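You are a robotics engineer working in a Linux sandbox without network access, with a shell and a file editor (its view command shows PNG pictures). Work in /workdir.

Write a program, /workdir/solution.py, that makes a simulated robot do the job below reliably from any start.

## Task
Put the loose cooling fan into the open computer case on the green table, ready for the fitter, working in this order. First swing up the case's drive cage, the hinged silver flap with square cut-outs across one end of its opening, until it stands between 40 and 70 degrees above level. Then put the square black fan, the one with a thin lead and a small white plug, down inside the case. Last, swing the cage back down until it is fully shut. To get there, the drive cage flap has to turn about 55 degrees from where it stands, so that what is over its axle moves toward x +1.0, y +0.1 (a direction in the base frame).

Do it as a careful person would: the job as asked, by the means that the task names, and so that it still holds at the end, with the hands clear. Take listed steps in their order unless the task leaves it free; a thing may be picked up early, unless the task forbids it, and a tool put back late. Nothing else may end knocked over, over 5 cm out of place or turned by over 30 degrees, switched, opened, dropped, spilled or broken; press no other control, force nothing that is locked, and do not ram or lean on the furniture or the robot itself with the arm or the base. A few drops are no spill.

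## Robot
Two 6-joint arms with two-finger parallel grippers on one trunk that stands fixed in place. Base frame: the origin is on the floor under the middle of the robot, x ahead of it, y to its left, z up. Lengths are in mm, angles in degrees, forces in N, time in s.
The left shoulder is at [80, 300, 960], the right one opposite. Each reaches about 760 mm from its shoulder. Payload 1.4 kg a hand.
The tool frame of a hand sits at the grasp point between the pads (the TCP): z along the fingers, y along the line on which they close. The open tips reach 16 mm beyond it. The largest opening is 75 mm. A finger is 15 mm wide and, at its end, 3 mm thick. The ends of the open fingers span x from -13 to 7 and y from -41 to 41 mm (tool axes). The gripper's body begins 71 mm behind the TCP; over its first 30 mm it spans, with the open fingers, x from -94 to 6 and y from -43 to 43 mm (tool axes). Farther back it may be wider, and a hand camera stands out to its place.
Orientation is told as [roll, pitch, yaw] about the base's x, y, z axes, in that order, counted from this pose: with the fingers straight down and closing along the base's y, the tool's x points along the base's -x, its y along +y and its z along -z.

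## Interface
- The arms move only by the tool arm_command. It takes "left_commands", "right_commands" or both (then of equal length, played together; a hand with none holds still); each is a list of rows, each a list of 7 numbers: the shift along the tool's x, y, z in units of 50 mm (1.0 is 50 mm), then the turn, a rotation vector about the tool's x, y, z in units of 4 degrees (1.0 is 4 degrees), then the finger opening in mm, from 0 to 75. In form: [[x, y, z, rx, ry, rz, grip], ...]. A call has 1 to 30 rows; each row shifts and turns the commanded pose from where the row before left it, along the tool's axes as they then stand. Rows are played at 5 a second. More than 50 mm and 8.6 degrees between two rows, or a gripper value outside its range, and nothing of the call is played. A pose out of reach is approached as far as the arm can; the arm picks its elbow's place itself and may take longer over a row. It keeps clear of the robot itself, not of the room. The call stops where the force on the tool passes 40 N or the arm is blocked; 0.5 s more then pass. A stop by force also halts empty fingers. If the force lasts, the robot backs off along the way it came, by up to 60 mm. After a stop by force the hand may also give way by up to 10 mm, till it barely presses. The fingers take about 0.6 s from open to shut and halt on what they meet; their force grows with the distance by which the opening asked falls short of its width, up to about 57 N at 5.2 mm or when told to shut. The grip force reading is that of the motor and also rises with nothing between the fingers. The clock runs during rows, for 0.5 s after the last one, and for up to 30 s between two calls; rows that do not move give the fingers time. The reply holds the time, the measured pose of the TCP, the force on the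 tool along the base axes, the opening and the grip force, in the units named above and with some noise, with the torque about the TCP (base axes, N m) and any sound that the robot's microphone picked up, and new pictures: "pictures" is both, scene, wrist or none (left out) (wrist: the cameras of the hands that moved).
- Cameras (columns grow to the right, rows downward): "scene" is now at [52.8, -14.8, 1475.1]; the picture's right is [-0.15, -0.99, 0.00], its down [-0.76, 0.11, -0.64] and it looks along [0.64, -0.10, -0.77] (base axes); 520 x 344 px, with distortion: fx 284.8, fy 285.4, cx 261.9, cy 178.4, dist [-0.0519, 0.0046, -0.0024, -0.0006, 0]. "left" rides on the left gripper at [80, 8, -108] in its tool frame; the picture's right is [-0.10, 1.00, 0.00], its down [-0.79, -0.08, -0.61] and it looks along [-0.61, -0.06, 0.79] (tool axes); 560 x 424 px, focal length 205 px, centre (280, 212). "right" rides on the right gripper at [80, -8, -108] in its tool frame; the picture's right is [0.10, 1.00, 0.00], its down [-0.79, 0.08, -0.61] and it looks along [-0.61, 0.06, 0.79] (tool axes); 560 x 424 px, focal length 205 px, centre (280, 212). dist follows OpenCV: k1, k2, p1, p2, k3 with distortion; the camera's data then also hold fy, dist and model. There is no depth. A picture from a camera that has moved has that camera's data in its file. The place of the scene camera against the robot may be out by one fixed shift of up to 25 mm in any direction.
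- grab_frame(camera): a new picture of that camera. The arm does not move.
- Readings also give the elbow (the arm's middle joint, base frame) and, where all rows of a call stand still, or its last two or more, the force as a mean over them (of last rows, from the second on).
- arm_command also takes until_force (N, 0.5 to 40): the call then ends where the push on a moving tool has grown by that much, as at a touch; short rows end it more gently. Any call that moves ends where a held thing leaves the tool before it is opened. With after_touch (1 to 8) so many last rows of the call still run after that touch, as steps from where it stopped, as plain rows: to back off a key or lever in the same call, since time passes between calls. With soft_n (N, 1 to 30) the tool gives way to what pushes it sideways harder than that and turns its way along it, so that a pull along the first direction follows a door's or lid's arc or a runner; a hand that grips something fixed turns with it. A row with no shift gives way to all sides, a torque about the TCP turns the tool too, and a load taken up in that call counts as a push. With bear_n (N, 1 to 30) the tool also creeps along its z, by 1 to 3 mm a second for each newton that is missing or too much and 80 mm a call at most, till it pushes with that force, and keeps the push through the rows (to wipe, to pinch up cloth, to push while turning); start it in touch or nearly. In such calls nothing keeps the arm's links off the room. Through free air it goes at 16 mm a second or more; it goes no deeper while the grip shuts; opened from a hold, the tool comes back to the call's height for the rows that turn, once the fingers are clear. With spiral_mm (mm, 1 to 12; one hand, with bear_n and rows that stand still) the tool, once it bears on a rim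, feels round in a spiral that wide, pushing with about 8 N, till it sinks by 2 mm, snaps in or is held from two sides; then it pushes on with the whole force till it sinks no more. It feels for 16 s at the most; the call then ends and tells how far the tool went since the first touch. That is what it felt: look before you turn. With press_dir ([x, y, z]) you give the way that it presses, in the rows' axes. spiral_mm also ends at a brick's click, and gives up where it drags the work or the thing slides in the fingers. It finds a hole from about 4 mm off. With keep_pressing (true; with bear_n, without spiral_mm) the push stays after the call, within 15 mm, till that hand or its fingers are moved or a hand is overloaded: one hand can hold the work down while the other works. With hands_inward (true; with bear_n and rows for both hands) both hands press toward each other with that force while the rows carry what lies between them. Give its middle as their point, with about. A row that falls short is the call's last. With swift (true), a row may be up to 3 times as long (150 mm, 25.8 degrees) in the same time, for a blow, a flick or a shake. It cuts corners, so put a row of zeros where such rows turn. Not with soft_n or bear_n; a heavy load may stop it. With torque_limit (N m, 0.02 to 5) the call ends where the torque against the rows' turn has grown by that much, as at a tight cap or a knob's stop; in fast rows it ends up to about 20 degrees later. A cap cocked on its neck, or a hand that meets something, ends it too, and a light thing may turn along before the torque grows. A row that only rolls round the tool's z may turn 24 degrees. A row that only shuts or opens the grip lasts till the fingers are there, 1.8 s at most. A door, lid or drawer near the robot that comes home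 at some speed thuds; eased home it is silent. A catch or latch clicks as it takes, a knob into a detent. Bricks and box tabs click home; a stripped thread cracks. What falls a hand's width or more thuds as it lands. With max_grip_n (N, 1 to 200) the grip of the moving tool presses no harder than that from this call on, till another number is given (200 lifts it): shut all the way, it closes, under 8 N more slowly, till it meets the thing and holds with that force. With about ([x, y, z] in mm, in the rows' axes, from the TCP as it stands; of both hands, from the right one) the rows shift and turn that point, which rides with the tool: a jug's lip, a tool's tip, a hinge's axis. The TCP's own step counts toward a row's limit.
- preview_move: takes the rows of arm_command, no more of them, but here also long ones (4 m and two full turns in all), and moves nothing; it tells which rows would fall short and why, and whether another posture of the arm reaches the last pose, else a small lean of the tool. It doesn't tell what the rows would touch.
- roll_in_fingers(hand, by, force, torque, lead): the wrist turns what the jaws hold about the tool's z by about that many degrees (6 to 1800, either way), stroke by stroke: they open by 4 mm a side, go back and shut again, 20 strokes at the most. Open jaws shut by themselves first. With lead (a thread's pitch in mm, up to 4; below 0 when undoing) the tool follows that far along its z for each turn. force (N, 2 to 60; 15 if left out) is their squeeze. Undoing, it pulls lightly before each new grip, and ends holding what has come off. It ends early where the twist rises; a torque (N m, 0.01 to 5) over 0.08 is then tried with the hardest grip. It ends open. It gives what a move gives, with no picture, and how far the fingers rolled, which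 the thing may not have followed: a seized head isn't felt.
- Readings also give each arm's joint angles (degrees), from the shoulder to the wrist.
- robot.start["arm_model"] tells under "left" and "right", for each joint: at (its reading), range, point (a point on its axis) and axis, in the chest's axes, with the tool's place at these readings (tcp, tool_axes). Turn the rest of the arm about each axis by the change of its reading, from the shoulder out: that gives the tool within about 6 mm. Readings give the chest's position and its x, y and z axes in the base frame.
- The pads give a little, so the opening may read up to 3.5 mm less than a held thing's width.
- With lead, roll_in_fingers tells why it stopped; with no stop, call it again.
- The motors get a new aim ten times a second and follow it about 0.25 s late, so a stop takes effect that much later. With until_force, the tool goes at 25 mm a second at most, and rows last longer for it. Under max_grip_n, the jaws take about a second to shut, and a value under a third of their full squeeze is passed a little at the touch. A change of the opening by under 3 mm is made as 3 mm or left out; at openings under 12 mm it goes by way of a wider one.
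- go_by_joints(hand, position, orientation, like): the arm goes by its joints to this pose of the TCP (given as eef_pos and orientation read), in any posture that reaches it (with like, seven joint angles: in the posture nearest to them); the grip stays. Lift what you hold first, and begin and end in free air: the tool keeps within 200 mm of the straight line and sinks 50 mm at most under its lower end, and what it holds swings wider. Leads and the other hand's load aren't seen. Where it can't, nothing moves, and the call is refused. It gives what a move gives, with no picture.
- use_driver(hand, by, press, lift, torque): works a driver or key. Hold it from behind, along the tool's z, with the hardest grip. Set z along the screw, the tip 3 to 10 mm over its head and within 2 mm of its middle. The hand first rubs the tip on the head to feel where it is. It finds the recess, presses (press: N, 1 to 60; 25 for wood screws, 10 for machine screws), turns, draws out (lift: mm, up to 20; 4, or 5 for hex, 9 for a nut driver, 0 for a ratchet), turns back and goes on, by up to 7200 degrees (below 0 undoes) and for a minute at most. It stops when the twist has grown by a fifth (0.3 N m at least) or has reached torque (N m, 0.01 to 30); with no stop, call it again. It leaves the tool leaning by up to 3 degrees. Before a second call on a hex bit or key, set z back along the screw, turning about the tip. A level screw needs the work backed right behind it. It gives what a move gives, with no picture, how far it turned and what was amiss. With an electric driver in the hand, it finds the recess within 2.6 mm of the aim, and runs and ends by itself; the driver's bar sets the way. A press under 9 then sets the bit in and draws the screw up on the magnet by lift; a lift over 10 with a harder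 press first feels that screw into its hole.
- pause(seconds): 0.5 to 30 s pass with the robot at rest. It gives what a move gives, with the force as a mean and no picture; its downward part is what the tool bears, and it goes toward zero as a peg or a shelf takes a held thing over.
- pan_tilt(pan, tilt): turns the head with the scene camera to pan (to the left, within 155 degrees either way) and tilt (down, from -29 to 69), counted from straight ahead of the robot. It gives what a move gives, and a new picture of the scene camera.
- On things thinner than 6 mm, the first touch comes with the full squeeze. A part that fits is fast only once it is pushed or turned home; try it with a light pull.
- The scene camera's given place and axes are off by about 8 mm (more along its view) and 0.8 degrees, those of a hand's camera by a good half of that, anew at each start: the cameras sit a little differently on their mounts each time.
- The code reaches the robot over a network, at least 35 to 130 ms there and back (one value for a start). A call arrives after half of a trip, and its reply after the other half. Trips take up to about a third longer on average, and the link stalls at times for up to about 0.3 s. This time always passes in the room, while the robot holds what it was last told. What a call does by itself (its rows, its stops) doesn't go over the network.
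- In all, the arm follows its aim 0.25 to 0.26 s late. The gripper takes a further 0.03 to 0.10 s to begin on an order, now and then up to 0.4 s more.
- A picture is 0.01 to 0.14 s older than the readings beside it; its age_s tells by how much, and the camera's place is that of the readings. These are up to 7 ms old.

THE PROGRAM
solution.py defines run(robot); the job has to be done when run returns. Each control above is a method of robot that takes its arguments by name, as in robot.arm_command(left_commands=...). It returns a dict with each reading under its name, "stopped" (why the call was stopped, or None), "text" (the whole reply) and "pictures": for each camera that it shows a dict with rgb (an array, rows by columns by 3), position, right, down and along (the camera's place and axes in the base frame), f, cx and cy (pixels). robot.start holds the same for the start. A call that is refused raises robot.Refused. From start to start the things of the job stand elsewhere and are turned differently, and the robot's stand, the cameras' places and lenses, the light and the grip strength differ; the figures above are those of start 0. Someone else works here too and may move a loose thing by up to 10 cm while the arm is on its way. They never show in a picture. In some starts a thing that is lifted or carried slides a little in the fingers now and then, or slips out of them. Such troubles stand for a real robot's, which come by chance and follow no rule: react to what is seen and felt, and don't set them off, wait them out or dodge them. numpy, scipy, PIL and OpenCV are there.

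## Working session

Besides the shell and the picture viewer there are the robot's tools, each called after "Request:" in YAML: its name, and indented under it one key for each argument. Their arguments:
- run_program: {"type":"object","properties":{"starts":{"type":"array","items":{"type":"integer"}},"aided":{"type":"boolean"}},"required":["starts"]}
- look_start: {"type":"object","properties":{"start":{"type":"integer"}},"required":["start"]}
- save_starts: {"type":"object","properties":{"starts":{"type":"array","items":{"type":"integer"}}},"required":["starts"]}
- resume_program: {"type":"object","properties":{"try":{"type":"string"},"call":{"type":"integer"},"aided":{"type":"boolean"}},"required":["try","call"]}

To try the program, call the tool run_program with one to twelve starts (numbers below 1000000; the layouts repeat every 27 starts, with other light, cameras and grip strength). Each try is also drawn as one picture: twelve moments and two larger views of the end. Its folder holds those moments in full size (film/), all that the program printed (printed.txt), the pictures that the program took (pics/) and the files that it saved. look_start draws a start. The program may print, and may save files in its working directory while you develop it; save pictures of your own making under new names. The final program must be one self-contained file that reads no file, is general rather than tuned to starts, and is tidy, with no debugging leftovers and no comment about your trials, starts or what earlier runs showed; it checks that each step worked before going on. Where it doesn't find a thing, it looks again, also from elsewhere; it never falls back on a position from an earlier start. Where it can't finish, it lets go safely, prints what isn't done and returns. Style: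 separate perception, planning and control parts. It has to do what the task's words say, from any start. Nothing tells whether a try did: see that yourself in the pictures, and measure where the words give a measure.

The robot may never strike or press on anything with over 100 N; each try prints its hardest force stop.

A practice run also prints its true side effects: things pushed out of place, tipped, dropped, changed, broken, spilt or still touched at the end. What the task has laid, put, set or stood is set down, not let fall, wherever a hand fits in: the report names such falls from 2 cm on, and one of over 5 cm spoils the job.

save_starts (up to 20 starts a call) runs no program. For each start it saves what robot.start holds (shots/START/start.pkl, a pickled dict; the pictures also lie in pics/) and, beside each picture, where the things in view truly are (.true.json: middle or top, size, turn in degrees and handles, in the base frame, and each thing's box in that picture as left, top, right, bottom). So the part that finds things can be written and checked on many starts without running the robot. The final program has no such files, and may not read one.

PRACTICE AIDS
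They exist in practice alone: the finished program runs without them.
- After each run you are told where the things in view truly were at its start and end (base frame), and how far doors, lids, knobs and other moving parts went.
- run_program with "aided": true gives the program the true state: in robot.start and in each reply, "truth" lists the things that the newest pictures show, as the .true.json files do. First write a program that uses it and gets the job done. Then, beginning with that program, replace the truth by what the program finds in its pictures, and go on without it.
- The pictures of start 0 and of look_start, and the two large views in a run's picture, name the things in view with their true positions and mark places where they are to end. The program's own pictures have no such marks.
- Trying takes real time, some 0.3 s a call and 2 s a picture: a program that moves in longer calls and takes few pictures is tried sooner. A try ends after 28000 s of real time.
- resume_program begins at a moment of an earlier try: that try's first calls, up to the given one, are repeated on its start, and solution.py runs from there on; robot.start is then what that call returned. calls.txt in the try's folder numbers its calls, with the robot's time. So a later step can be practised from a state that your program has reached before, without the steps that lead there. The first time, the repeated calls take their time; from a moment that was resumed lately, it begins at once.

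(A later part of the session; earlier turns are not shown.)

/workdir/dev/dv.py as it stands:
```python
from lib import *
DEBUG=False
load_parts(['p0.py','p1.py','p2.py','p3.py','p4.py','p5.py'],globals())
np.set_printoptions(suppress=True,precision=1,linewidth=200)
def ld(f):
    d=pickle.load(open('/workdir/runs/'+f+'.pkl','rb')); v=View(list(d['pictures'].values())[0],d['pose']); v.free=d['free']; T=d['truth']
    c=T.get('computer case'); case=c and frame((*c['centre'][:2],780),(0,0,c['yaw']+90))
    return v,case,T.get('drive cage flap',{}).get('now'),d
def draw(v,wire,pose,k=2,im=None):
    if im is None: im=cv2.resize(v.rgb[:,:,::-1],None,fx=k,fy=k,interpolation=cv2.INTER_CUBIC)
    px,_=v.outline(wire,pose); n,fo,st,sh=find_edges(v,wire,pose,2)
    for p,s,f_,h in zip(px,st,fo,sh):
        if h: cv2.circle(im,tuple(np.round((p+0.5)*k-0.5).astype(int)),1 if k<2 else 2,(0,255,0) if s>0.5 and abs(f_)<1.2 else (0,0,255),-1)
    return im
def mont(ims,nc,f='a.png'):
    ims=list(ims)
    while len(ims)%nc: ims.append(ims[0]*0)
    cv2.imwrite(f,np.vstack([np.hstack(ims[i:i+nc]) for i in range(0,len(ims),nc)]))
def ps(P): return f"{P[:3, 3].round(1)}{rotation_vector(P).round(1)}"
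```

```bash
cd /workdir/dev; cat p0.py p1.py
```

```text
"""Put the loose fan into the open computer case: lift the drive cage, set the fan down, shut the cage.

Lengths are in mm and angles in degrees. Poses are 4 x 4 matrices, in the base frame unless named otherwise.
"""
import contextlib
import itertools
from dataclasses import dataclass

import cv2
import numpy as np
from scipy import ndimage
from scipy.spatial.transform import Rotation


# ----------------------------------------------------------------------------------------------
# Geometry
# ----------------------------------------------------------------------------------------------

def frame(position=(0, 0, 0), turn=(0, 0, 0)):
    """A pose from a position and a rotation vector."""
    pose = np.eye(4)
    pose[:3, :3] = cv2.Rodrigues(np.radians(np.array(turn, float)))[0]
    pose[:3, 3] = position
    return pose


def frames(positions, turns):
    """Many poses from rows of positions and of rotation vectors."""
    positions, turns = np.broadcast_arrays(np.asarray(positions, float), np.asarray(turns, float))
    poses = np.tile(np.eye(4), (len(positions), 1, 1))
    poses[:, :3, :3] = Rotation.from_rotvec(np.radians(turns)).as_matrix()
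    poses[:, :3, 3] = positions
    return poses


def lattice(*axes):
    """All combinations of the values, one to a row."""
    return np.array(list(itertools.product(*axes)), float)


def turn_x(angle):
    return frame(turn=(angle, 0, 0))


def turn_y(angle):
    return frame(turn=(0, angle, 0))


def turn_z(angle):
    return frame(turn=(0, 0, angle))


def inverse(pose):
    back = np.eye(4)
    back[:3, :3] = pose[:3, :3].T
    back[:3, 3] = -pose[:3, :3].T @ pose[:3, 3]
    return back


def carry(pose, points):
    """Points of the pose's own frame, told in its parent frame."""
    return np.asarray(points, float) @ pose[:3, :3].T + pose[:3, 3]


def shifted(pose, shift):
    return frame(shift) @ pose


def rotation_vector(pose):
    return np.degrees(Rotation.from_matrix(pose[:3, :3]).as_rotvec())


def gap(first, second):
    """Distance and angle between two poses."""
    step = inverse(first) @ second
    return np.linalg.norm(step[:3, 3]), np.linalg.norm(rotation_vector(step))


def blend(first, second, share):
    step = inverse(first) @ second
    return first @ frame(step[:3, 3] * share, rotation_vector(step) * share)


def yaw_of(pose):
    return np.degrees(np.arctan2(pose[1, 0] - pose[0, 1], pose[0, 0] + pose[1, 1]))


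def upright(pose):
    """The pose with its lean taken out."""
    return frame(pose[:3, 3], (0, 0, yaw_of(pose)))


def unit(vectors):
    vectors = np.asarray(vectors, float)
    return vectors / np.maximum(np.linalg.norm(vectors, axis=-1, keepdims=True), 1e-9)


def box_corners(box):
    """The corners of a box given as (x0, x1, y0, y1, z0, z1)."""
    return lattice(box[0:2], box[2:4], box[4:6])


FINGERS_DOWN = turn_y(180)


# ----------------------------------------------------------------------------------------------
# Shapes of the things and of the hand
# ----------------------------------------------------------------------------------------------

def circle(x, y, z, radius, sides):
    angles = np.linspace(0, 2 * np.pi, sides + 1)
    return [(x + radius * np.cos(a), y + radius * np.sin(a), z) for a in angles]


def rectangle(x0, x1, y0, y1, z):
    return [(x0, y0, z), (x1, y0, z), (x1, y1, z), (x0, y1, z), (x0, y0, z)]


TABLE_HEIGHT = 780

# The case's frame lies on the table under its middle, with x toward the flap's hinge.
RIM_HEIGHT = 160
CASE_BOX = (-190, 195, -188, 185, 0, RIM_HEIGHT)
HINGE = frame((151, 0, 157))
CASE_LINES = [
    ([(-172, -163, 158), (-172, 77, 158)], 1),
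    ([(-185.8, 170, 158), (-185.8, -178, 158)], 1),
    ([(20, -166.5, 158), (-166, -166.5, 158)], 1),
    ([(-180, -188, 158.6), (180, -188, 158.6)], 0),
    ([(-180, 185, 158.6), (180, 185, 158.6)], 0),
    ([(-38, 150.3, 157.3), (40, 150.3, 157.3)], 1),
    ([(-160, 78.5, 149.2), (-39.3, 78.5, 149.2), (-39.3, 148, 149.2)], 1),
    ([(41.4, 148, 154.7), (41.4, 108, 154.7)], 1),
    (circle(-71, -20.7, 71, 16.6, 24), 1),
    (circle(-71, -20.7, 71, 8.4, 12), 1),
    (circle(-71, -20.7, 72, 38.4, 32), -1),
]
FLAP_LINES = [
    ([(24.3, 90, 153.4), (24.3, -160, 153.4)], 1),
    (rectangle(110.1, 145.5, 33.5, 69, 154.8), -1),
    (rectangle(106.8, 145.5, -33.9, 4, 154.8), -1),
    (rectangle(67.7, 145.5, -101.3, -65.1, 154.8), -1),
    (rectangle(67.7, 145.5, -160.9, -131, 154.8), -1),
]
RAISED_FLAP_LINES = [
    ([(22.6, 90, 158.7), (22.6, -160, 158.7)], -1),
    ([(22, -35, 147.7), (22, -160, 147.7)], 1),
    ([(26, -21, 128), (120, -21, 128)], 0),
]
CASE_WALLS = [
    (-192, -176, -188, 185, 0, RIM_HEIGHT), (151, 195, -188, 185, 0, RIM_HEIGHT),
    (-186, 195, -188, -180, 0, RIM_HEIGHT), (-186, 195, 150, 185, 0, RIM_HEIGHT),
    (-186, 195, -188, -166, 150, RIM_HEIGHT), (-192, -171, -188, 185, 150, RIM_HEIGHT),
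]
CASE_PARTS = [
    (-176, -39, 78, 150, 0, 150),  # power supply
    (41, 151, 103, 150, 0, 156),  # optical drive bay
    (-113, -29, -62, 21, 0, 75),  # processor cooler
    (-176, -135, -70, 78, 0, 50),  # sockets
    (-3, 22, -90, 48, 0, 35),  # memory
]
BOARD_HEIGHT = 22
FLAP_BOXES = [(22, 151, -163, 95, 147, 158), (22, 151, -32, 90, 124, 158)]

# The fan's frame lies under the middle of its lower face.
FAN_BOX = (-40, 40, -40, 40, 0, 25)
FAN_MIDDLE = np.array([0, 0, 12.5])
FAN_RINGS = [(circle(0, 0, 25, 38, 32), -1), (circle(0, 0, 23.5, 15.6, 16), 0)]
FAN_BALLS = np.array([(x, y, z, 6) for x in (-35, 0, 35) for y in (-35, 0, 35) for z in (6, 19)], float)
FAN_WALL, ROTOR_TOP = 39, 23
LEAD_HANG = 260  # from the fan's middle to its hanging plug

FINGERTIP = np.array([(6, 0, 16), (-7, 0, 16)], float)


def flap_pose(angle):
    """Where the flap's shape lies in the case's frame when it is lifted by the angle."""
    return HINGE @ turn_y(angle) @ inverse(HINGE)


def on_edge(angle):
    """The fan's pose over a point of the table when it is rolled up about its x from lying (0) to standing (90)."""
    height = FAN_BOX[3] * np.sin(np.radians(angle)) + FAN_MIDDLE[2] * np.cos(np.radians(angle))
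    return frame((0, 0, height), (-angle, 0, 0)) @ frame(-FAN_MIDDLE)


STANDING = on_edge(90)
TURNED_OVER = inverse(STANDING) @ turn_z(180) @ STANDING


def on_table(place):
    """The level pose on the table under a place."""
    return frame((place[0], place[1], TABLE_HEIGHT))


def is_standing(fan):
    return abs(fan[2, 2]) < 0.5


def fan_lines(eye):
    """The fan's edges that show from a place given in its frame."""
    lines = list(FAN_RINGS)
    for side in map(turn_z, range(0, 360, 90)):
        top, foot = (carry(side, [(40, -36, z), (40, 36, z)]) for z in (25, 0))
        facing = eye @ side[:3, 0]
        lines += [(top, -1 if facing < 20 else 0)] + [(foot, -1)] * int(facing > 60)
    return lines


def finger_lines(opening):
    """The fingers' outline as a hand's camera sees it, in the tool frame."""
    edges = [[(6, 3, 13), (6, 6.7, -9)], [(6, 7.9, -14), (6, 21.3, -46)],
             [(-8, -0.3, 12), (-42, 1.7, -25)], [(5, 0.8, 15.8), (5, 2.4, 15.8)]]
    return [([(x, side * (opening / 2 + y), z) for x, y, z in edge], 0) for side in (1, -1) for edge in edges]


def hand_hulls(opening):
    """Convex parts of the hand that cover its camera's picture, in the tool frame."""
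    finger = [(6, 0, 16), (6, 3, 16), (-8, 0, 16), (6, 25, -60), (6, 0, -60), (-70, 0, -60), (-70, 25, -60)]
    fingers = [[(x, side * (opening / 2 + y), z) for x, y, z in finger] for side in (1, -1)]
    return fingers + [box_corners((-90, 7, -45 - opening / 4, 45 + opening / 4, -140, -56))]


def hand_balls(opening):
    """Balls (x, y, z, radius) that fill the hand with its camera, in the tool frame."""
    finger = [(3, 1.5, 13, 3), (-4, 1.5, 13, 3), (1, 3, 0, 5), (-13, 3, -2, 5), (-1, 5, -18, 7), (-28, 5, -20, 7),
              (-4, 10, -40, 11), (-30, 10, -42, 11), (-56, 10, -43, 11),
              (-6, 12, -60, 13), (-42, 12, -60, 13), (-84, 12, -59, 14)]
    fingers = [(x, side * (opening / 2 + y), z, radius) for side in (1, -1) for x, y, z, radius in finger]
    rails = [(x, y, -76, 14) for x in (-7, -46, -85) for y in (-34, 0, 34)]
    body = [(-44, 0, z, 34) for z in (-105, -135, -166)]
    camera = [(15, 0, -122, 14), (45, 0, -122, 14), (84, 0, -120, 25)]
    return np.array(fingers + rails + body + camera)


# ----------------------------------------------------------------------------------------------
# Perception
# ----------------------------------------------------------------------------------------------
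```

```bash
cd /workdir/dev; cat p2.py p3.py
```

```text
class Wire:
    """Points on a thing's edges, each with the edge's direction and the side that is brighter."""

    def __init__(self, points, tangents, signs):
        self.points, self.tangents, self.signs = points, tangents, signs

    @classmethod
    def from_lines(cls, lines, spacing):
        """Each line is (corners, sign); sign 1: brighter to the left of its run, -1: right, 0: either."""
        points, tangents, signs = [], [], []
        for corners, sign in lines:
            corners = np.array(corners, float)
            for start, end in zip(corners, corners[1:]):
                count = max(1, round(np.linalg.norm(end - start) / spacing))
                points += [start + (end - start) * (i + 0.5) / count for i in range(count)]
                tangents += [unit(end - start)] * count
                signs += [sign] * count
        return cls(np.array(points), np.array(tangents), np.array(signs, float))

    def moved(self, pose):
        return Wire(carry(pose, self.points), self.tangents @ pose[:3, :3].T, self.signs)

    def part(self, chosen):
        return Wire(self.points[chosen], self.tangents[chosen], self.signs[chosen])

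    def __add__(self, other):
        return Wire(np.vstack([self.points, other.points]), np.vstack([self.tangents, other.tangents]),
                    np.concatenate([self.signs, other.signs]))


class View:
    """One picture with its camera and the pixels that nothing known covers."""

    def __init__(self, picture, pose=None):
        self.rgb = np.ascontiguousarray(picture["rgb"])
        self.pose = self.stated_pose(picture) if pose is None else pose
        self.focal = np.array([picture["f"], picture.get("fy", picture["f"])])
        self.centre = np.array([picture["cx"], picture["cy"]]) - 0.5
        self.lens = np.array(picture.get("dist", np.zeros(5)), float)
        grey = self.rgb.astype(np.float32).mean(axis=2)
        self.tone = cv2.GaussianBlur(np.log(grey + 0.25 * grey.mean()), (0, 0), 0.7)
        self.free = np.zeros(grey.shape, np.uint8)
        self.free[3:-3, 3:-3] = 1

    @staticmethod
    def stated_pose(picture):
        pose = frame(picture["position"])
        axes = np.array([picture["right"], picture["down"], picture["along"]]).T
        pose[:3, :3] = Rotation.from_matrix(axes).as_matrix()
        return pose

    def pixels(self, local):
        """Where points given in the camera's frame show."""
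        depth = np.maximum(local[..., 2], 1.0)
        a, b = local[..., 0] / depth, local[..., 1] / depth
        k1, k2, p1, p2, k3 = self.lens
        r2 = np.minimum(a * a + b * b, 2.5)
        radial = 1 + r2 * (k1 + r2 * (k2 + r2 * k3))
        column = a * radial + 2 * p1 * a * b + p2 * (r2 + 2 * a * a)
        row = b * radial + 2 * p2 * a * b + p1 * (r2 + 2 * b * b)
        return np.clip(np.stack([column, row], -1) * self.focal + self.centre, -9000, 9000)

    def project(self, points):
        return self.pixels(carry(inverse(self.pose), points))

    def cover(self, points, margin=3):
        """Marks the convex outline of these points as covered."""
        hull = cv2.convexHull(np.round(self.project(points)).astype(np.int32))
        cv2.fillConvexPoly(self.free, hull, 0)
        cv2.polylines(self.free, [hull], True, 0, 2 * margin + 1)

    @staticmethod
    def sample(image, pixels, method=cv2.INTER_LINEAR):
        grid = pixels.reshape(len(pixels), -1, 2).astype(np.float32)
        return cv2.remap(image, grid, None, method).reshape(pixels.shape[:-1] + image.shape[2:])

    def colours(self, pixels):
        """Red, green and blue at the pixels."""
        return np.moveaxis(self.sample(cv2.blur(self.rgb, (3, 3)).astype(np.float32), pixels), -1, 0)

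    def shows(self, pixels):
        return self.sample(self.free, pixels, cv2.INTER_NEAREST) > 0

    def outline(self, wire, poses):
        """Pixels of the wire's points at one or many poses, and normals toward the left of each run."""
        local = inverse(self.pose) @ poses
        axes = np.swapaxes(local[..., :3, :3], -1, -2)
        points = wire.points @ axes + local[..., None, :3, 3]
        pixels = self.pixels(points)
        along = unit(self.pixels(points + wire.tangents @ axes) - pixels)
        return pixels, np.stack([along[..., 1], -along[..., 0]], -1)


@dataclass
class Fit:
    pose: np.ndarray
    hits: float
    shown: int

    @property
    def share(self):
        return self.hits / max(self.shown, 1)

    @property
    def merit(self):
        return self.hits - 0.4 * self.shown


def contrast_scores(view, wire, poses, blur):
    """For each pose, how well the picture steps in brightness across the wire's edges."""
    tone = cv2.GaussianBlur(view.tone, (0, 0), blur)
    scores = []
    for batch in np.array_split(poses, len(poses) // 1000 + 1):
        pixels, normals = view.outline(wire, batch)
        left, right = pixels + 1.2 * blur * normals, pixels - 1.2 * blur * normals
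        step = np.tanh((view.sample(tone, left) - view.sample(tone, right)) / 0.4)
        step = np.where(wire.signs == 0, 0.5 * np.abs(step), wire.signs * step)
        scores.append((step * (view.shows(left) & view.shows(right))).sum(axis=1))
    return np.concatenate(scores)


def find_edges(view, wire, pose, reach):
    """Seeks the picture's edge across each wire point: normals, offsets, strengths and what shows."""
    pixels, normals = view.outline(wire, pose)
    offsets = np.arange(-reach - 1, reach + 1.1, 0.5)
    line = pixels[:, None] + offsets[:, None] * normals[:, None]
    along = normals[:, None, ::-1] * (1, -1)
    profile = sum(view.sample(view.tone, line + side * along) for side in (-1, 0, 1)) / 3
    slope = profile[:, 2:] - profile[:, :-2]
    slope = np.where(wire.signs[:, None] == 0, np.abs(slope), wire.signs[:, None] * slope)
    before, middle, after = slope[:, :-2], slope[:, 1:-1], slope[:, 2:]
    offsets = offsets[2:-2]
    peak = (middle >= before) & (middle > after) & (middle > 0.02) & view.shows(line[:, 2:-2])
    merit = peak * np.tanh(middle / 0.2) * np.exp(-(offsets / reach) ** 2)
    best = np.arange(len(pixels)), merit.argmax(axis=1)
    bend = np.minimum(before[best] - 2 * middle[best] + after[best], -1e-6)
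    found = offsets[best[1]] + np.clip(0.25 * (before[best] - after[best]) / bend, -0.25, 0.25)
    shown = view.shows(pixels)
    return normals, found, shown * peak[best] * np.tanh(middle[best] / 0.08), shown


def refine(view, wire, pose, prior, reaches=(8, 6, 4, 3, 2, 2)):
    """Draws the wire onto the picture's edges, held loosely to the prior."""
    for reach in reaches:
        normals, found, strength, _ = find_edges(view, wire, pose, reach)
        state = prior.state_of(pose)
        pixels = view.project(carry(pose, wire.points))
        nudged = [view.project(carry(prior.pose_at(state + step), wire.points)) for step in np.eye(6) * 0.01]
        rates = np.stack([((moved - pixels) * normals).sum(axis=1) for moved in nudged], axis=1) / 0.01
        change = np.zeros(6)
        for _ in range(4):
            weight = 0.5 * strength / (1 + ((found - rates @ change) / (0.4 * reach)) ** 2) ** 2
            weighted = rates.T * weight / (0.4 * reach) ** 2
            change = np.linalg.solve(weighted @ rates + np.eye(6), weighted @ found - state)
        pose = prior.pose_at(state + change)
    return judge(view, wire, pose)


def judge(view, wire, pose):
    _, found, strength, shown = find_edges(view, wire, pose, 2)
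    return Fit(pose, float((strength * np.exp(-(found / 1.2) ** 2)).sum()), int(shown.sum()))


class Prior:
    """Where a thing is expected, and by how much it may be shifted and turned about a pivot frame."""

    def __init__(self, pose, pivot, shift, turn):
        self.pivot, self.rest = pivot, inverse(pivot) @ pose
        self.spread = np.concatenate([np.broadcast_to(shift, 3), np.broadcast_to(turn, 3)]).astype(float)

    def pose_at(self, state):
        step = state * self.spread
        return self.pivot @ frame(step[:3], step[3:]) @ self.rest

    def poses_at(self, states):
        steps = states * self.spread
        return self.pivot @ frames(steps[:, :3], steps[:, 3:]) @ self.rest

    def state_of(self, pose):
        step = inverse(self.pivot) @ pose @ inverse(self.rest)
        return np.concatenate([step[:3, 3], rotation_vector(step)]) / self.spread


def distinct(outlines, scores, apart, count):
    """The best-scoring outlines that lie at least so many pixels from each better one."""
    left, chosen = np.argsort(-scores), []
    while len(left) and len(chosen) < count:
        chosen.append(left[0])
        left = left[np.abs(outlines[left] - outlines[left[0]]).mean(axis=1) > apart]
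    return chosen


def search(view, wire, prior, blurs=(6, 4, 2.5), count=4000, kept=16):
    """The best fit within the prior: many poses are scored, the good ones varied, the best refined."""
    chance = np.random.default_rng(0)
    sparse = wire.part(slice(None, None, max(1, len(wire.points) // 150)))
    pixels, normals = view.outline(sparse, prior.pose_at(np.zeros(6)))
    marks = view.shows(pixels)
    if marks.sum() < 10:
        return Fit(prior.pose_at(np.zeros(6)), 0, 0)
    states, spread = np.zeros((1, 6)), 1.0
    for blur in blurs:
        varied = np.repeat(states, count // len(states), axis=0)
        states = np.vstack([states, varied + spread * chance.normal(size=varied.shape)])
        poses = prior.poses_at(states)
        scores = contrast_scores(view, sparse, poses, blur) - 0.15 * (states ** 2).sum(axis=1)
        offsets = (view.outline(sparse.part(marks), poses)[0] * normals[marks]).sum(axis=2)
        states = states[distinct(offsets, scores, 0.5 * blur, 3 * kept)]
        spread *= 0.4
    fits = [refine(view, wire, prior.pose_at(state), prior) for state in states[:kept]]
    best = max(fits, key=lambda fit: fit.merit)
    return refine(view, wire, best.pose, prior, (3, 2, 2))


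GOOD_FIT = 0.6


def flap_wire(angle, spacing):
    """The edges that show of the flap when it is lifted by the angle, in the case's frame."""
    return Wire.from_lines(FLAP_LINES if angle < 20 else RAISED_FLAP_LINES, spacing).moved(flap_pose(angle))


def case_wire(angle, spacing):
    """The case's edges, and the flap's if its angle is known."""
    wire = Wire.from_lines(CASE_LINES, spacing)
    return wire if angle is None else wire + flap_wire(angle, spacing)


def spot_case(view, angle):
    """Seeks the case all over the table."""
    grid = lattice(range(330, 950, 14), range(-600, 601, 14), [TABLE_HEIGHT], [0], [0], range(-36, 37, 6))
    poses = frames(grid[:, :3], grid[:, 3:])
    scores = contrast_scores(view, case_wire(angle, 30), poses, 2.5)
    fits = []
    for _ in range(3):
        pose = poses[scores.argmax()]
        prior = Prior(pose, pose @ frame((0, 0, RIM_HEIGHT)), (12, 12, 15), (1, 1, 3))
        fits.append(search(view, case_wire(angle, 8), prior, blurs=(2.5, 1.5), count=2000, kept=6))
        scores[np.linalg.norm(poses[:, :3, 3] - pose[:3, 3], axis=1) < 30] = -np.inf
    return max(fits, key=lambda fit: fit.merit)


def fit_case(view, case, angle, shift):
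    """Fits the case in a hand camera's view; the camera may be off by about this shift and a few degrees."""
    return search(view, case_wire(angle, 6), Prior(case, frame(view.pose[:3, 3]), shift, 3), count=6000, kept=20)


def measure_flap(view, case):
    """The flap's angle and the share of its edges that the view bears out."""
    fits = {angle: judge(view, flap_wire(angle, 5), case) for angle in np.arange(-1, 96, 0.5)}
    angle = max(fits, key=lambda angle: fits[angle].merit)
    return max(angle, 0), fits[angle].share


class TableMap:
    """The green table and what is on it at about this height, cell by cell, as if seen from above."""
    CELL = 4

    def __init__(self, view, height):
        rows, columns = np.arange(200, 950, self.CELL), np.arange(-850, 550, self.CELL)
        self.grid = np.stack(np.meshgrid(rows, columns, indexing="ij"), -1)
        points = np.dstack([self.grid, np.full(self.grid.shape[:2], height + 5)])
        pixels = view.project(points)
        self.shown = view.shows(pixels) & (carry(inverse(view.pose), points)[..., 2] > 20)
        red, green, blue = view.colours(pixels)
        greenish = self.shown & (green > 1.15 * red + 3) & (np.abs(blue - green) < 0.25 * green)
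        light = np.percentile(green[greenish], 70) if greenish.sum() > 200 else 0
        self.view, self.dark_level = view, 0.65 * light
        self.table = greenish & (green > 0.5 * light)
        self.dark = self.shown & ~self.table & (np.maximum(red, blue) < self.dark_level)
        self.white = self.shown & (red > 1.25 * ndimage.median_filter(red, 9)) & (green > 0.9 * light)

    def is_black(self, fan):
        """Whether nearly all that shows within the fan's outline is dark."""
        pixels = self.view.project(carry(fan, lattice(range(-38, 39, 4), range(-38, 39, 4), (0, 25))))
        red, _, blue = self.view.colours(pixels)
        dark, shown = np.maximum(red, blue) < self.dark_level, self.view.shows(pixels)
        if DEBUG: print('     black', round((dark & shown).sum() / max(shown.sum(), 1), 2))
        return (dark & shown).sum() > 0.8 * shown.sum()

    def dark_spots(self, centre, reach):
        """Places within reach of the centre where something dark of the fan's size lies, the likeliest first."""
        radius = self.CELL * np.hypot(*np.mgrid[-20:21, -20:21])
        disc, ring = radius < 38, (radius > 62) & (radius < 80)

        def share(mask, area):
            return cv2.filter2D(mask.astype(np.float32), -1, (area / area.sum()).astype(np.float32))

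        scores = share(self.dark, disc) / np.maximum(share(self.shown, disc), 0.75)
        scores *= share(self.table, ring) / np.maximum(share(self.shown, ring), 0.5)
        scores *= np.linalg.norm(self.grid - centre[:2], axis=-1) < reach
        spots = []
        while len(spots) < 3 and scores.max() > 0.35:
            best = self.grid[np.unravel_index(scores.argmax(), scores.shape)]
            if DEBUG: print('   spot', best, scores.max().round(2))
            spots.append(on_table(best))
            scores[np.linalg.norm(self.grid - best, axis=-1) < 70] = 0
        return spots

    def room_around(self, fan):
        """A function that tells for places (x, y) how far the table is bare around them.

        The fan and its lead don't count, and its white plug needs less room than other things.
        """
        bare = self.table | (np.linalg.norm(self.grid - fan[:2, 3], axis=-1) < 70)
        room = self.CELL * ndimage.distance_transform_edt(ndimage.binary_closing(bare, iterations=3))
        room = np.minimum(room, self.CELL * ndimage.distance_transform_edt(~self.white) + 25)
        return lambda places: ndimage.map_coordinates(room, (places - self.grid[0, 0]).T / self.CELL, order=1)


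def fit_fan(view, near, shift, turn):
    """Fits the fan's edges near a pose, which may be off by about this shift and these turns."""
    wire = Wire.from_lines(fan_lines(carry(inverse(near), view.pose[:3, 3])), 3)
    return search(view, wire, Prior(near, near, shift, turn))


def confirm_fan(view, spot):
    """The fan's pose, lying or standing, if the view shows it close by, at the spot or elsewhere; else None."""
    postures = [(np.eye(4), (-30, 0, 30), (2.5, 2.5, 15)), (STANDING, (-60, -35, 0, 35, 60), (4, 15, 3))]
    eye = view.pose[:3, 3]
    reach = min(280, 1.5 * (eye[2] - TABLE_HEIGHT))
    for posture, yaws, turn in postures:
        table = TableMap(view, TABLE_HEIGHT + carry(posture, FAN_MIDDLE)[2])
        for near in table.dark_spots(eye, reach) + [spot]:
            x, y, _ = eye - near[:3, 3]
            guesses = [near @ turn_z(np.degrees(np.arctan2(-x, y)) + yaw) @ posture for yaw in yaws]
            fit = max((fit_fan(view, guess, 12, turn) for guess in guesses), key=lambda fit: fit.merit)
            if DEBUG: print('  fan fit', len(_views), round(fit.share, 2), fit.shown, ps(fit.pose))
            close = np.linalg.norm((eye - fit.pose[:3, 3])[:2]) < reach
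            if close and fit.share > 0.58 and fit.shown > 100 and table.is_black(fit.pose):
                return fit.pose
    return None


def floor_picture(view, case):
    """The log colours of the case's floor, 2 mm to a cell as if seen from above; NaN where it doesn't show."""
    points = lattice(range(-160, 140, 2), range(-170, 70, 2), [35]).reshape(150, 120, 3)
    pixels = view.project(carry(case, points))
    colours = cv2.GaussianBlur(view.sample(view.rgb.astype(np.float32), pixels), (0, 0), 1.2)
    return np.where(view.shows(pixels)[..., None], np.log(colours + 0.25 * colours.mean()), np.nan)


def fan_has_come(before, after):
    """Whether a solid patch of nearly the fan's size differs between two pictures of the case's floor."""
    change = after - before
    changed = np.linalg.norm(change - np.nanmedian(change, axis=(0, 1)), axis=2) > 0.3
    if DEBUG: print('change', ndimage.uniform_filter(changed.astype(float), 30, mode="constant").max().round(2))
    return ndimage.uniform_filter(changed.astype(float), 30, mode="constant").max() > 0.6


def fit_fingers(view, opening):
    """Fits the fingers' outline in a view whose pose is given in the tool frame."""
    wire = Wire.from_lines(finger_lines(opening), 2)
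    return search(view, wire, Prior(np.eye(4), view.pose, (4, 4, 6), 0.4), blurs=(4, 2.5, 1.5), kept=8)
```

```bash
cd /workdir/dev; cat p4.py dbg.py y0.py y1.py e27.py e41.py sm.sh jt.sh
```

```text
# ----------------------------------------------------------------------------------------------
# Planning
# ----------------------------------------------------------------------------------------------

def tool_poses(positions, headings, tilts, roll):
    """Tool poses whose fingers lean from straight down by the tilt toward the heading."""
    leaning = frames((0, 0, 0), np.outer(tilts, (0, -1, 0))) @ FINGERS_DOWN @ turn_z(roll)
    return frames(positions, np.outer(headings, (0, 0, 1))) @ leaning


def tool_pose(position, heading, tilt, roll):
    return tool_poses(position, [heading], [tilt], roll)[0]


class Kinematics:
    """An arm as heading, three link pitches in its plane, and the tool's side lean and roll.

    The trim is the turn from the tool's pose by the joints' readings to its pose as found by sight.
    """

    def __init__(self, start, side):
        model = start["arm_model"][side]
        chest = frame(start["chest position"])
        chest[:3, :3] = np.array(start["chest axes"]).T
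        points, axes = carry(chest, model["point"]), np.array(model["axis"]) @ chest[:3, :3].T
        tool = chest @ frame(model["tcp"])
        tool[:3, :3] = chest[:3, :3] @ np.array(model["tool_axes"]).T
        wrist = points[5] + axes[5] * ((points[6] - points[5]) @ axes[5])
        self.trim = np.eye(4)
        self.wrist_in_tool = carry(inverse(tool), wrist)
        self.root = np.array([*points[0][:2], points[1][2]])
        self.lengths = np.linalg.norm(np.diff([self.root, *points[[1, 3, 4]], wrist], axis=0), axis=1)
        used = [0, 1, 3, 4, 5, 6]
        limits = np.array(model["range"])[used] - np.array(model["at"])[used, None]
        limits[0] = np.sort(limits[0] * np.sign(axes[0][2]))
        self.limits = limits + self.joints(tool[None])[0][:, None]
        self.limits[2, 0], self.limits[4] = 15, (-82, 82)

    def joints(self, poses):
        """Joint angles for tool poses; a pose beyond the stretched arm gives an elbow angle below zero."""
        poses = poses @ inverse(self.trim)
        wrist = poses[:, :3, :3] @ self.wrist_in_tool + poses[:, :3, 3] - self.root
        heading = np.arctan2(wrist[:, 1], wrist[:, 0])
        ahead = np.stack([np.cos(heading), np.sin(heading), 0 * heading], axis=1)
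        left = np.cross((0, 0, 1), ahead)
        fingers = poses[:, :3, 2]
        pitch = np.pi - np.arctan2((fingers * ahead).sum(axis=1), -fingers[:, 2])
        lean = np.arcsin(np.clip((fingers * left).sum(axis=1), -1, 1))
        below = ahead * np.cos(pitch)[:, None] - np.outer(np.sin(pitch), (0, 0, 1))
        roll = np.arctan2(-(below * poses[:, :3, 1]).sum(axis=1), (below * poses[:, :3, 0]).sum(axis=1))
        offset, upper, fore, hand = self.lengths
        out = np.hypot(wrist[:, 0], wrist[:, 1]) - offset - hand * np.sin(pitch)
        up = wrist[:, 2] - hand * np.cos(pitch)
        cosine = (out ** 2 + up ** 2 - upper ** 2 - fore ** 2) / (2 * upper * fore)
        bend = np.arccos(np.clip(cosine, -1, 1))
        shoulder = np.arctan2(out, up) - np.arctan2(fore * np.sin(bend), upper + fore * np.cos(bend))
        elbow = bend - np.sqrt(2 * np.maximum(cosine - 1, 0))
        return np.degrees(np.stack([heading, shoulder, elbow, pitch - shoulder - bend, lean, roll], axis=1))

    def links(self, joints):
        """Elbow, end of the forearm and wrist for rows of joint angles."""
        angles = np.radians(joints)
        pitches = np.hstack([np.full((len(joints), 1), np.pi / 2), np.cumsum(angles[:, 1:4], axis=1)])
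        out = np.cumsum(self.lengths * np.sin(pitches), axis=1)
        up = np.cumsum(self.lengths * np.cos(pitches), axis=1)
        points = np.stack([out * np.cos(angles[:, :1]), out * np.sin(angles[:, :1]), up], axis=-1)
        return self.root + points[:, 1:]

    def pose(self, joints):
        wrist = self.links(joints[None])[0, -1]
        turned = turn_z(joints[0]) @ turn_y(joints[1:4].sum()) @ turn_x(-joints[4]) @ turn_z(joints[5])
        return frame(wrist) @ turned @ frame(-self.wrist_in_tool) @ self.trim

    def slack(self, joints):
        """Degrees left to the nearest joint limit."""
        return np.minimum(joints - self.limits[:, 0], self.limits[:, 1] - joints).min(axis=1)

    def sweep(self, start, goal, arch=0):
        """Tool poses from one pose to another with the joints moving evenly and the shoulder arching up."""
        first, last = self.joints(np.array([start, goal]))
        shares = np.linspace(0, 1, int((np.abs(last - first).max() + 2 * arch) / 6) + 2)[1:-1]
        lift = np.array([0, arch, 0, 0, 0, 0])
        return [self.pose(first + (last - first) * s - lift * np.sin(np.pi * s)) for s in shares] + [goal]

    def balls(self, poses, held):
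        """Balls that fill forearm and wrist, and those given in the tool frame, at each tool pose."""
        elbow, bend, wrist = np.moveaxis(self.links(self.joints(poses)), 1, 0)
        left = unit(np.cross((0, 0, 1), wrist - self.root))
        ahead = np.cross(unit(wrist - bend), left)
        arm = [elbow + share * (bend - elbow) for share in (0.4, 0.6, 0.8, 1)] + [wrist + 70 * ahead]
        hand = held[:, :3] @ np.swapaxes(poses[:, :3, :3], 1, 2) + poses[:, None, :3, 3]
        return np.concatenate([hand, np.stack(arm, axis=1)], axis=1), np.append(held[:, 3], [42] * len(arm))


def clearances(balls, solids):
    """For each solid, a pose and a box, and each set of balls, the least distance between them."""
    centres, radii = balls
    points = centres.reshape(-1, 3).T.astype(np.float32)
    least = []
    for pose, box in solids:
        low, high = np.array(box[0::2]), np.array(box[1::2])
        back = inverse(pose @ frame((low + high) / 2)).astype(np.float32)
        beyond = np.abs(back[:3, :3] @ points + back[:3, 3:]) - np.float32((high - low) / 2)[:, None]
        distance = np.sqrt((np.maximum(beyond, 0) ** 2).sum(axis=0)) + np.minimum(beyond.max(axis=0), 0)
        least.append((distance.reshape(centres.shape[:2]) - radii).min(axis=1))
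    return np.array(least)




import pickle
np.set_printoptions(suppress=True, linewidth=200)
def tr(rep): return {t['name']: t for t in rep.get('truth', [])}
def keep(name, x): pickle.dump(x, open(name + '.pkl', 'wb'))
def st(h, tag='', goal=None):
    T = tr(h.reply); g = h.aim if goal is None else goal
    f = T.get('case fan', {})
    print(tag, h.reply['clock'], 'p', h.pose[:3, 3].round(1), 'err', (h.pose[:3, 3] - g[:3, 3]).round(1), rotation_vector(h.pose @ inverse(g)).round(1), 'F', h.reply[h.side + '_force'], 'w', h.opening, h.reply[h.side + '_grip_force'],
          '| fan', f.get('centre'), f.get('yaw'), f.get('tilt'), 'rotor', T.get('fan rotor', {}).get('now'), 'flap', T.get('drive cage flap', {}).get('now'), h.reply['stopped'] or '')
def true_fan(T): f = T['case fan']; return frame((*f['centre'][:2], f['foot_top_z'][1] - 25), (0, 0, f['yaw']))
def true_case(T): f = T['computer case']; return frame((*f['centre'][:2], 780), (0, 0, f['yaw'] + 90))
def go(h, goal, **k):
    assert h.arm.slack(h.arm.joints(goal[None]))[0] > 0, h.arm.joints(goal[None])
    return h.move(h.arm.sweep(h.aim, goal), **k)
DEBUG = True
_log = open("log.txt", "w"); _print = print
def print(*a, **k): _print(*a, file=_log, flush=True)
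_views = []
def note_view(h, view):
    _views.append(1); keep('v%02d' % len(_views), dict(pictures={h.side: h.reply['pictures'][h.side]}, pose=view.pose, free=view.free, tool=h.pose, truth=tr(h.reply), opening=h.opening))
def note_scene(reply, view):
    _views.append(1); keep('v%02d' % len(_views), dict(pictures={'scene': reply['pictures']['scene']}, pose=view.pose, free=view.free, truth=tr(reply)))
def ps(P): return f"{P[:3, 3].round(1)}{rotation_vector(P).round(1)}"
def flap_now(h): return tr(h.reply).get('drive cage flap', {}).get('now')
_j = open('joints.txt', 'w')
def note_reply(h):
    a, p = h.arm.joints(np.array([h.aim, h.pose])); _print(int(h.side == 'right'), h.reply['clock'], int(bool(h.reply['stopped'])), h.opening, *a.round(3), *p.round(3), *h.reply[h.side + '_force'], file=_j, flush=True)
    t = h.reply['text']
    for w in ('thud', 'click', 'sound', 'short', 'reach'):
        for line in t.split('\n'):
            if w in line.lower(): print('  TEXT', h.reply['clock'], line[:160])
def fan_truth(h):
    T = tr(h.reply); f = T.get('case fan'); p = T.get('fan plug')
    return (f"true {f['centre']} y{f['yaw']} t{f['tilt']} z{np.array(f['foot_top_z']) - 780}" if f else '') + (f" plug {p['centre']}" if p else '')
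_case = []
def held_truth(job):
    h = job.right; grasp = h.grasp; T = tr(h.reply); f = T.get('case fan'); p = T.get('fan plug'); F = inverse(job.case) @ h.pose @ inverse(grasp)
    if 'computer case' in T: _case[:] = [true_case(T)]
    s = f"fan {carry(F, FAN_MIDDLE).round()} t{np.degrees(np.arccos(F[2, 2])):.0f}"
    if f and _case: s += f" true {carry(inverse(_case[0]), f['centre']).round()} t{f['tilt']} z{np.array(f['foot_top_z']) - 780}"
    if p and _case: s += f" plug {carry(inverse(_case[0]), p['centre']).round()}"
    return s
def note_carry(job, pose, free):
    h = job.right; m = fan_middle(job.case, h.pose, h.grasp)
    if h.reply.get('truth') is not None and m[2] < 125 and in_case(job.case, h.pose, 0):
        h.wait(pictures='wrist'); print('     low', held_truth(job), 'foot est', carry(inverse(job.case) @ h.pose @ inverse(h.grasp), box_corners(FAN_BOX))[:, 2].min().round(), 'F', h.reply['right_force'])
    print('   carry', h.reply['clock'], m.round(), 'err', (h.pose - pose)[:3, 3].round(), 'lag', round(gap(h.pose, h.aim)[0]), 'w', h.opening, '' if free else 'HELD')


def resumed(robot, layout=24):
    r = robot.grab_frame(camera='right'); S0 = pickle.load(open(f'/workdir/shots/{layout}/start.pkl', 'rb'))
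    S = dict(robot.pause(seconds=0.5)); S['arm_model'] = S0['arm_model']; S['pictures'] = r['pictures']
    S['chest position'], S['chest axes'] = S0['chest position'], S0['chest axes']
    class R: start = S; arm_command = robot.arm_command; go_by_joints = robot.go_by_joints; Refused = robot.Refused
    return Hand(R, 'right')
def rep(h, tag):
    h.look(); T = tr(h.reply); print(tag, h.reply['clock'], 'w', h.opening, 'tip', carry(h.pose, (0, 0, 16)).round(1), fan_truth(h), 'rot', T.get('fan rotor', {}).get('now'), T.get('fan rotor', {}).get('axis'))
def run(robot):
    h = resumed(robot); h.grip = 0; h.anchor(); rep(h, 'start'); print(tr(h.reply).get('fan lead'), h.pose.round(2))
    h.wait(5, grip=20); rep(h, 'open')
    p = h.pose; n = np.array([0.09, -1, 0])
    for out in (3, 6, 9, 12, 18, 28):
        h.follow([shifted(p, n * out + (0, 0, out / 4))], 12); rep(h, f'out {out}')
from dv import *
import sys
ims=[]
for a in sys.argv[1:]:
    v,case,fl,d=ld(a); im=cv2.resize(v.rgb[:,:,::-1].copy(),(560,424)); im=(255*(im/255.)**0.7).astype(np.uint8)
    cv2.putText(im,a,(5,20),0,0.6,(0,255,255),2); ims.append(im)
mont(ims,3)
from dv import *
import sys
ims=[]
for a in sys.argv[1:]:
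    v,case,fl,d=ld(a); f=d['truth'].get('case fan'); p=v.project(np.array([f['centre']]))[0] if f else (280,212)
    x=int(np.clip(p[0],110,450)); y=int(np.clip(p[1],100,324))
    im=cv2.resize(v.rgb[y-100:y+100,x-110:x+110,::-1].copy(),None,fx=2.5,fy=2.5,interpolation=cv2.INTER_CUBIC); im=(255*(im/255.)**0.45).astype(np.uint8)
    cv2.putText(im,a,(5,20),0,0.6,(0,255,255),2); ims.append(im)
mont(ims,3)
#!/bin/bash
cd /workdir/runs; for r in $1*; do echo "== $r"; grep "^hold \|standing\|STOP\|^down\|^out\|Not\|change\|HELD\|clasped\|pinched\|Error" $r/log.txt | cut -c1-${2:-125}; done
#!/bin/bash
# jt.sh run t0 t1
awk -v a=$2 -v b=$3 '$1==1 && $2>=a && $2<=b {printf "%6.1f s%d w%4.1f aim %6.1f %6.1f %6.1f %6.1f %6.1f %6.1f | d %5.1f %5.1f %5.1f %5.1f %5.1f %5.1f | F %s %s %s\n",$2,$3,$4,$5,$6,$7,$8,$9,$10,$5-$11,$6-$12,$7-$13,$8-$14,$9-$15,$10-$16,$17,$18,$19}' /workdir/runs/$1/joints.txt
```

```bash
cd /workdir/runs; ls -d 03[5-8]*; cat 038*/log.txt | cut -c1-200; ls 038*; cd ../dev; python3 e27.py 038_start24/v01 038_start24/v02 038_start24/v04 038_start24/v06 038_start24/v07 038_start24/v08 2>&1 | tail -3
```

```text
035_start12
035_start14
035_start19
035_start2
035_start24
035_start7
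036_start0
037_start12
037_start14
037_start15
037_start19
037_start23
037_start24
038_start24
anchored 112.0 [0.3 0.2 0.2][0.  0.  0.1]
start 112.8 w 1.4 tip [ 601.4 -169.3  873.4] true [598.0, -154.0, 825.0] y5.0 t91 z[ 2. 87.] plug [619.0, -258.0, 782.0] rot -5.3 [0.08, -1.0, -0.02]
{'name': 'fan lead', 'centre': [611.0, -177.0, 782.0], 'corners': [[615.0, -253.0, 782.0], [640.0, -188.0, 781.0], [600.0, -135.0, 782.0], [559.0, -148.0, 781.0]], 'top_z': 786.0} [[  -0.74   -0.03   
 [   0.67    0.03    0.74 -181.2 ]
 [  -0.04    1.     -0.    873.5 ]
 [   0.      0.      0.      1.  ]]
open 115.3 w 20.2 tip [ 601.4 -169.2  873.4] true [598.0, -154.0, 825.0] y5.0 t92 z[ 2. 88.] plug [619.0, -258.0, 782.0] rot -4.6 [0.08, -1.0, -0.04]
out 3 116.8 w 20.2 tip [ 601.3 -170.4  873.5] true [598.0, -154.0, 825.0] y5.0 t92 z[ 2. 88.] plug [619.0, -258.0, 782.0] rot -4.6 [0.08, -1.0, -0.04]
out 6 118.3 w 20.2 tip [ 601.3 -175.3  873.5] true [597.0, -157.0, 824.0] y5.0 t96 z[ 1. 88.] plug [619.0, -258.0, 782.0] rot -4.7 [0.08, -0.99, -0.11]
out 9 119.9 w 20.2 tip [ 601.9 -178.1  873.7] true [597.0, -159.0, 824.0] y5.0 t98 z[ 1. 88.] plug [619.0, -258.0, 782.0] rot -5.4 [0.08, -0.99, -0.15]
out 12 121.4 w 20.2 tip [ 602.4 -181.8  875.2] true [597.0, -161.0, 824.0] y5.0 t101 z[ 1. 87.] plug [619.0, -258.0, 782.0] rot -4.9 [0.08, -0.98, -0.19]
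out 18 122.9 w 20.2 tip [ 602.3 -187.1  875.2] true [597.0, -164.0, 823.0] y5.0 t106 z[ 0. 86.] plug [619.0, -258.0, 782.0] rot -2.4 [0.08, -0.96, -0.27]
out 28 124.4 w 20.2 tip [ 603.3 -197.2  877.7] true [596.0, -168.0, 822.0] y3.0 t109 z[ 0. 85.] plug [619.0, -258.0, 782.0] rot -2.4 [0.05, -0.94, -0.33]
calls.txt
film
film.png
joints.txt
log.txt
pics
printed.txt
solution.py
v01.pkl
v02.pkl
v03.pkl
v04.pkl
v05.pkl
v06.pkl
v07.pkl
v08.pkl
```

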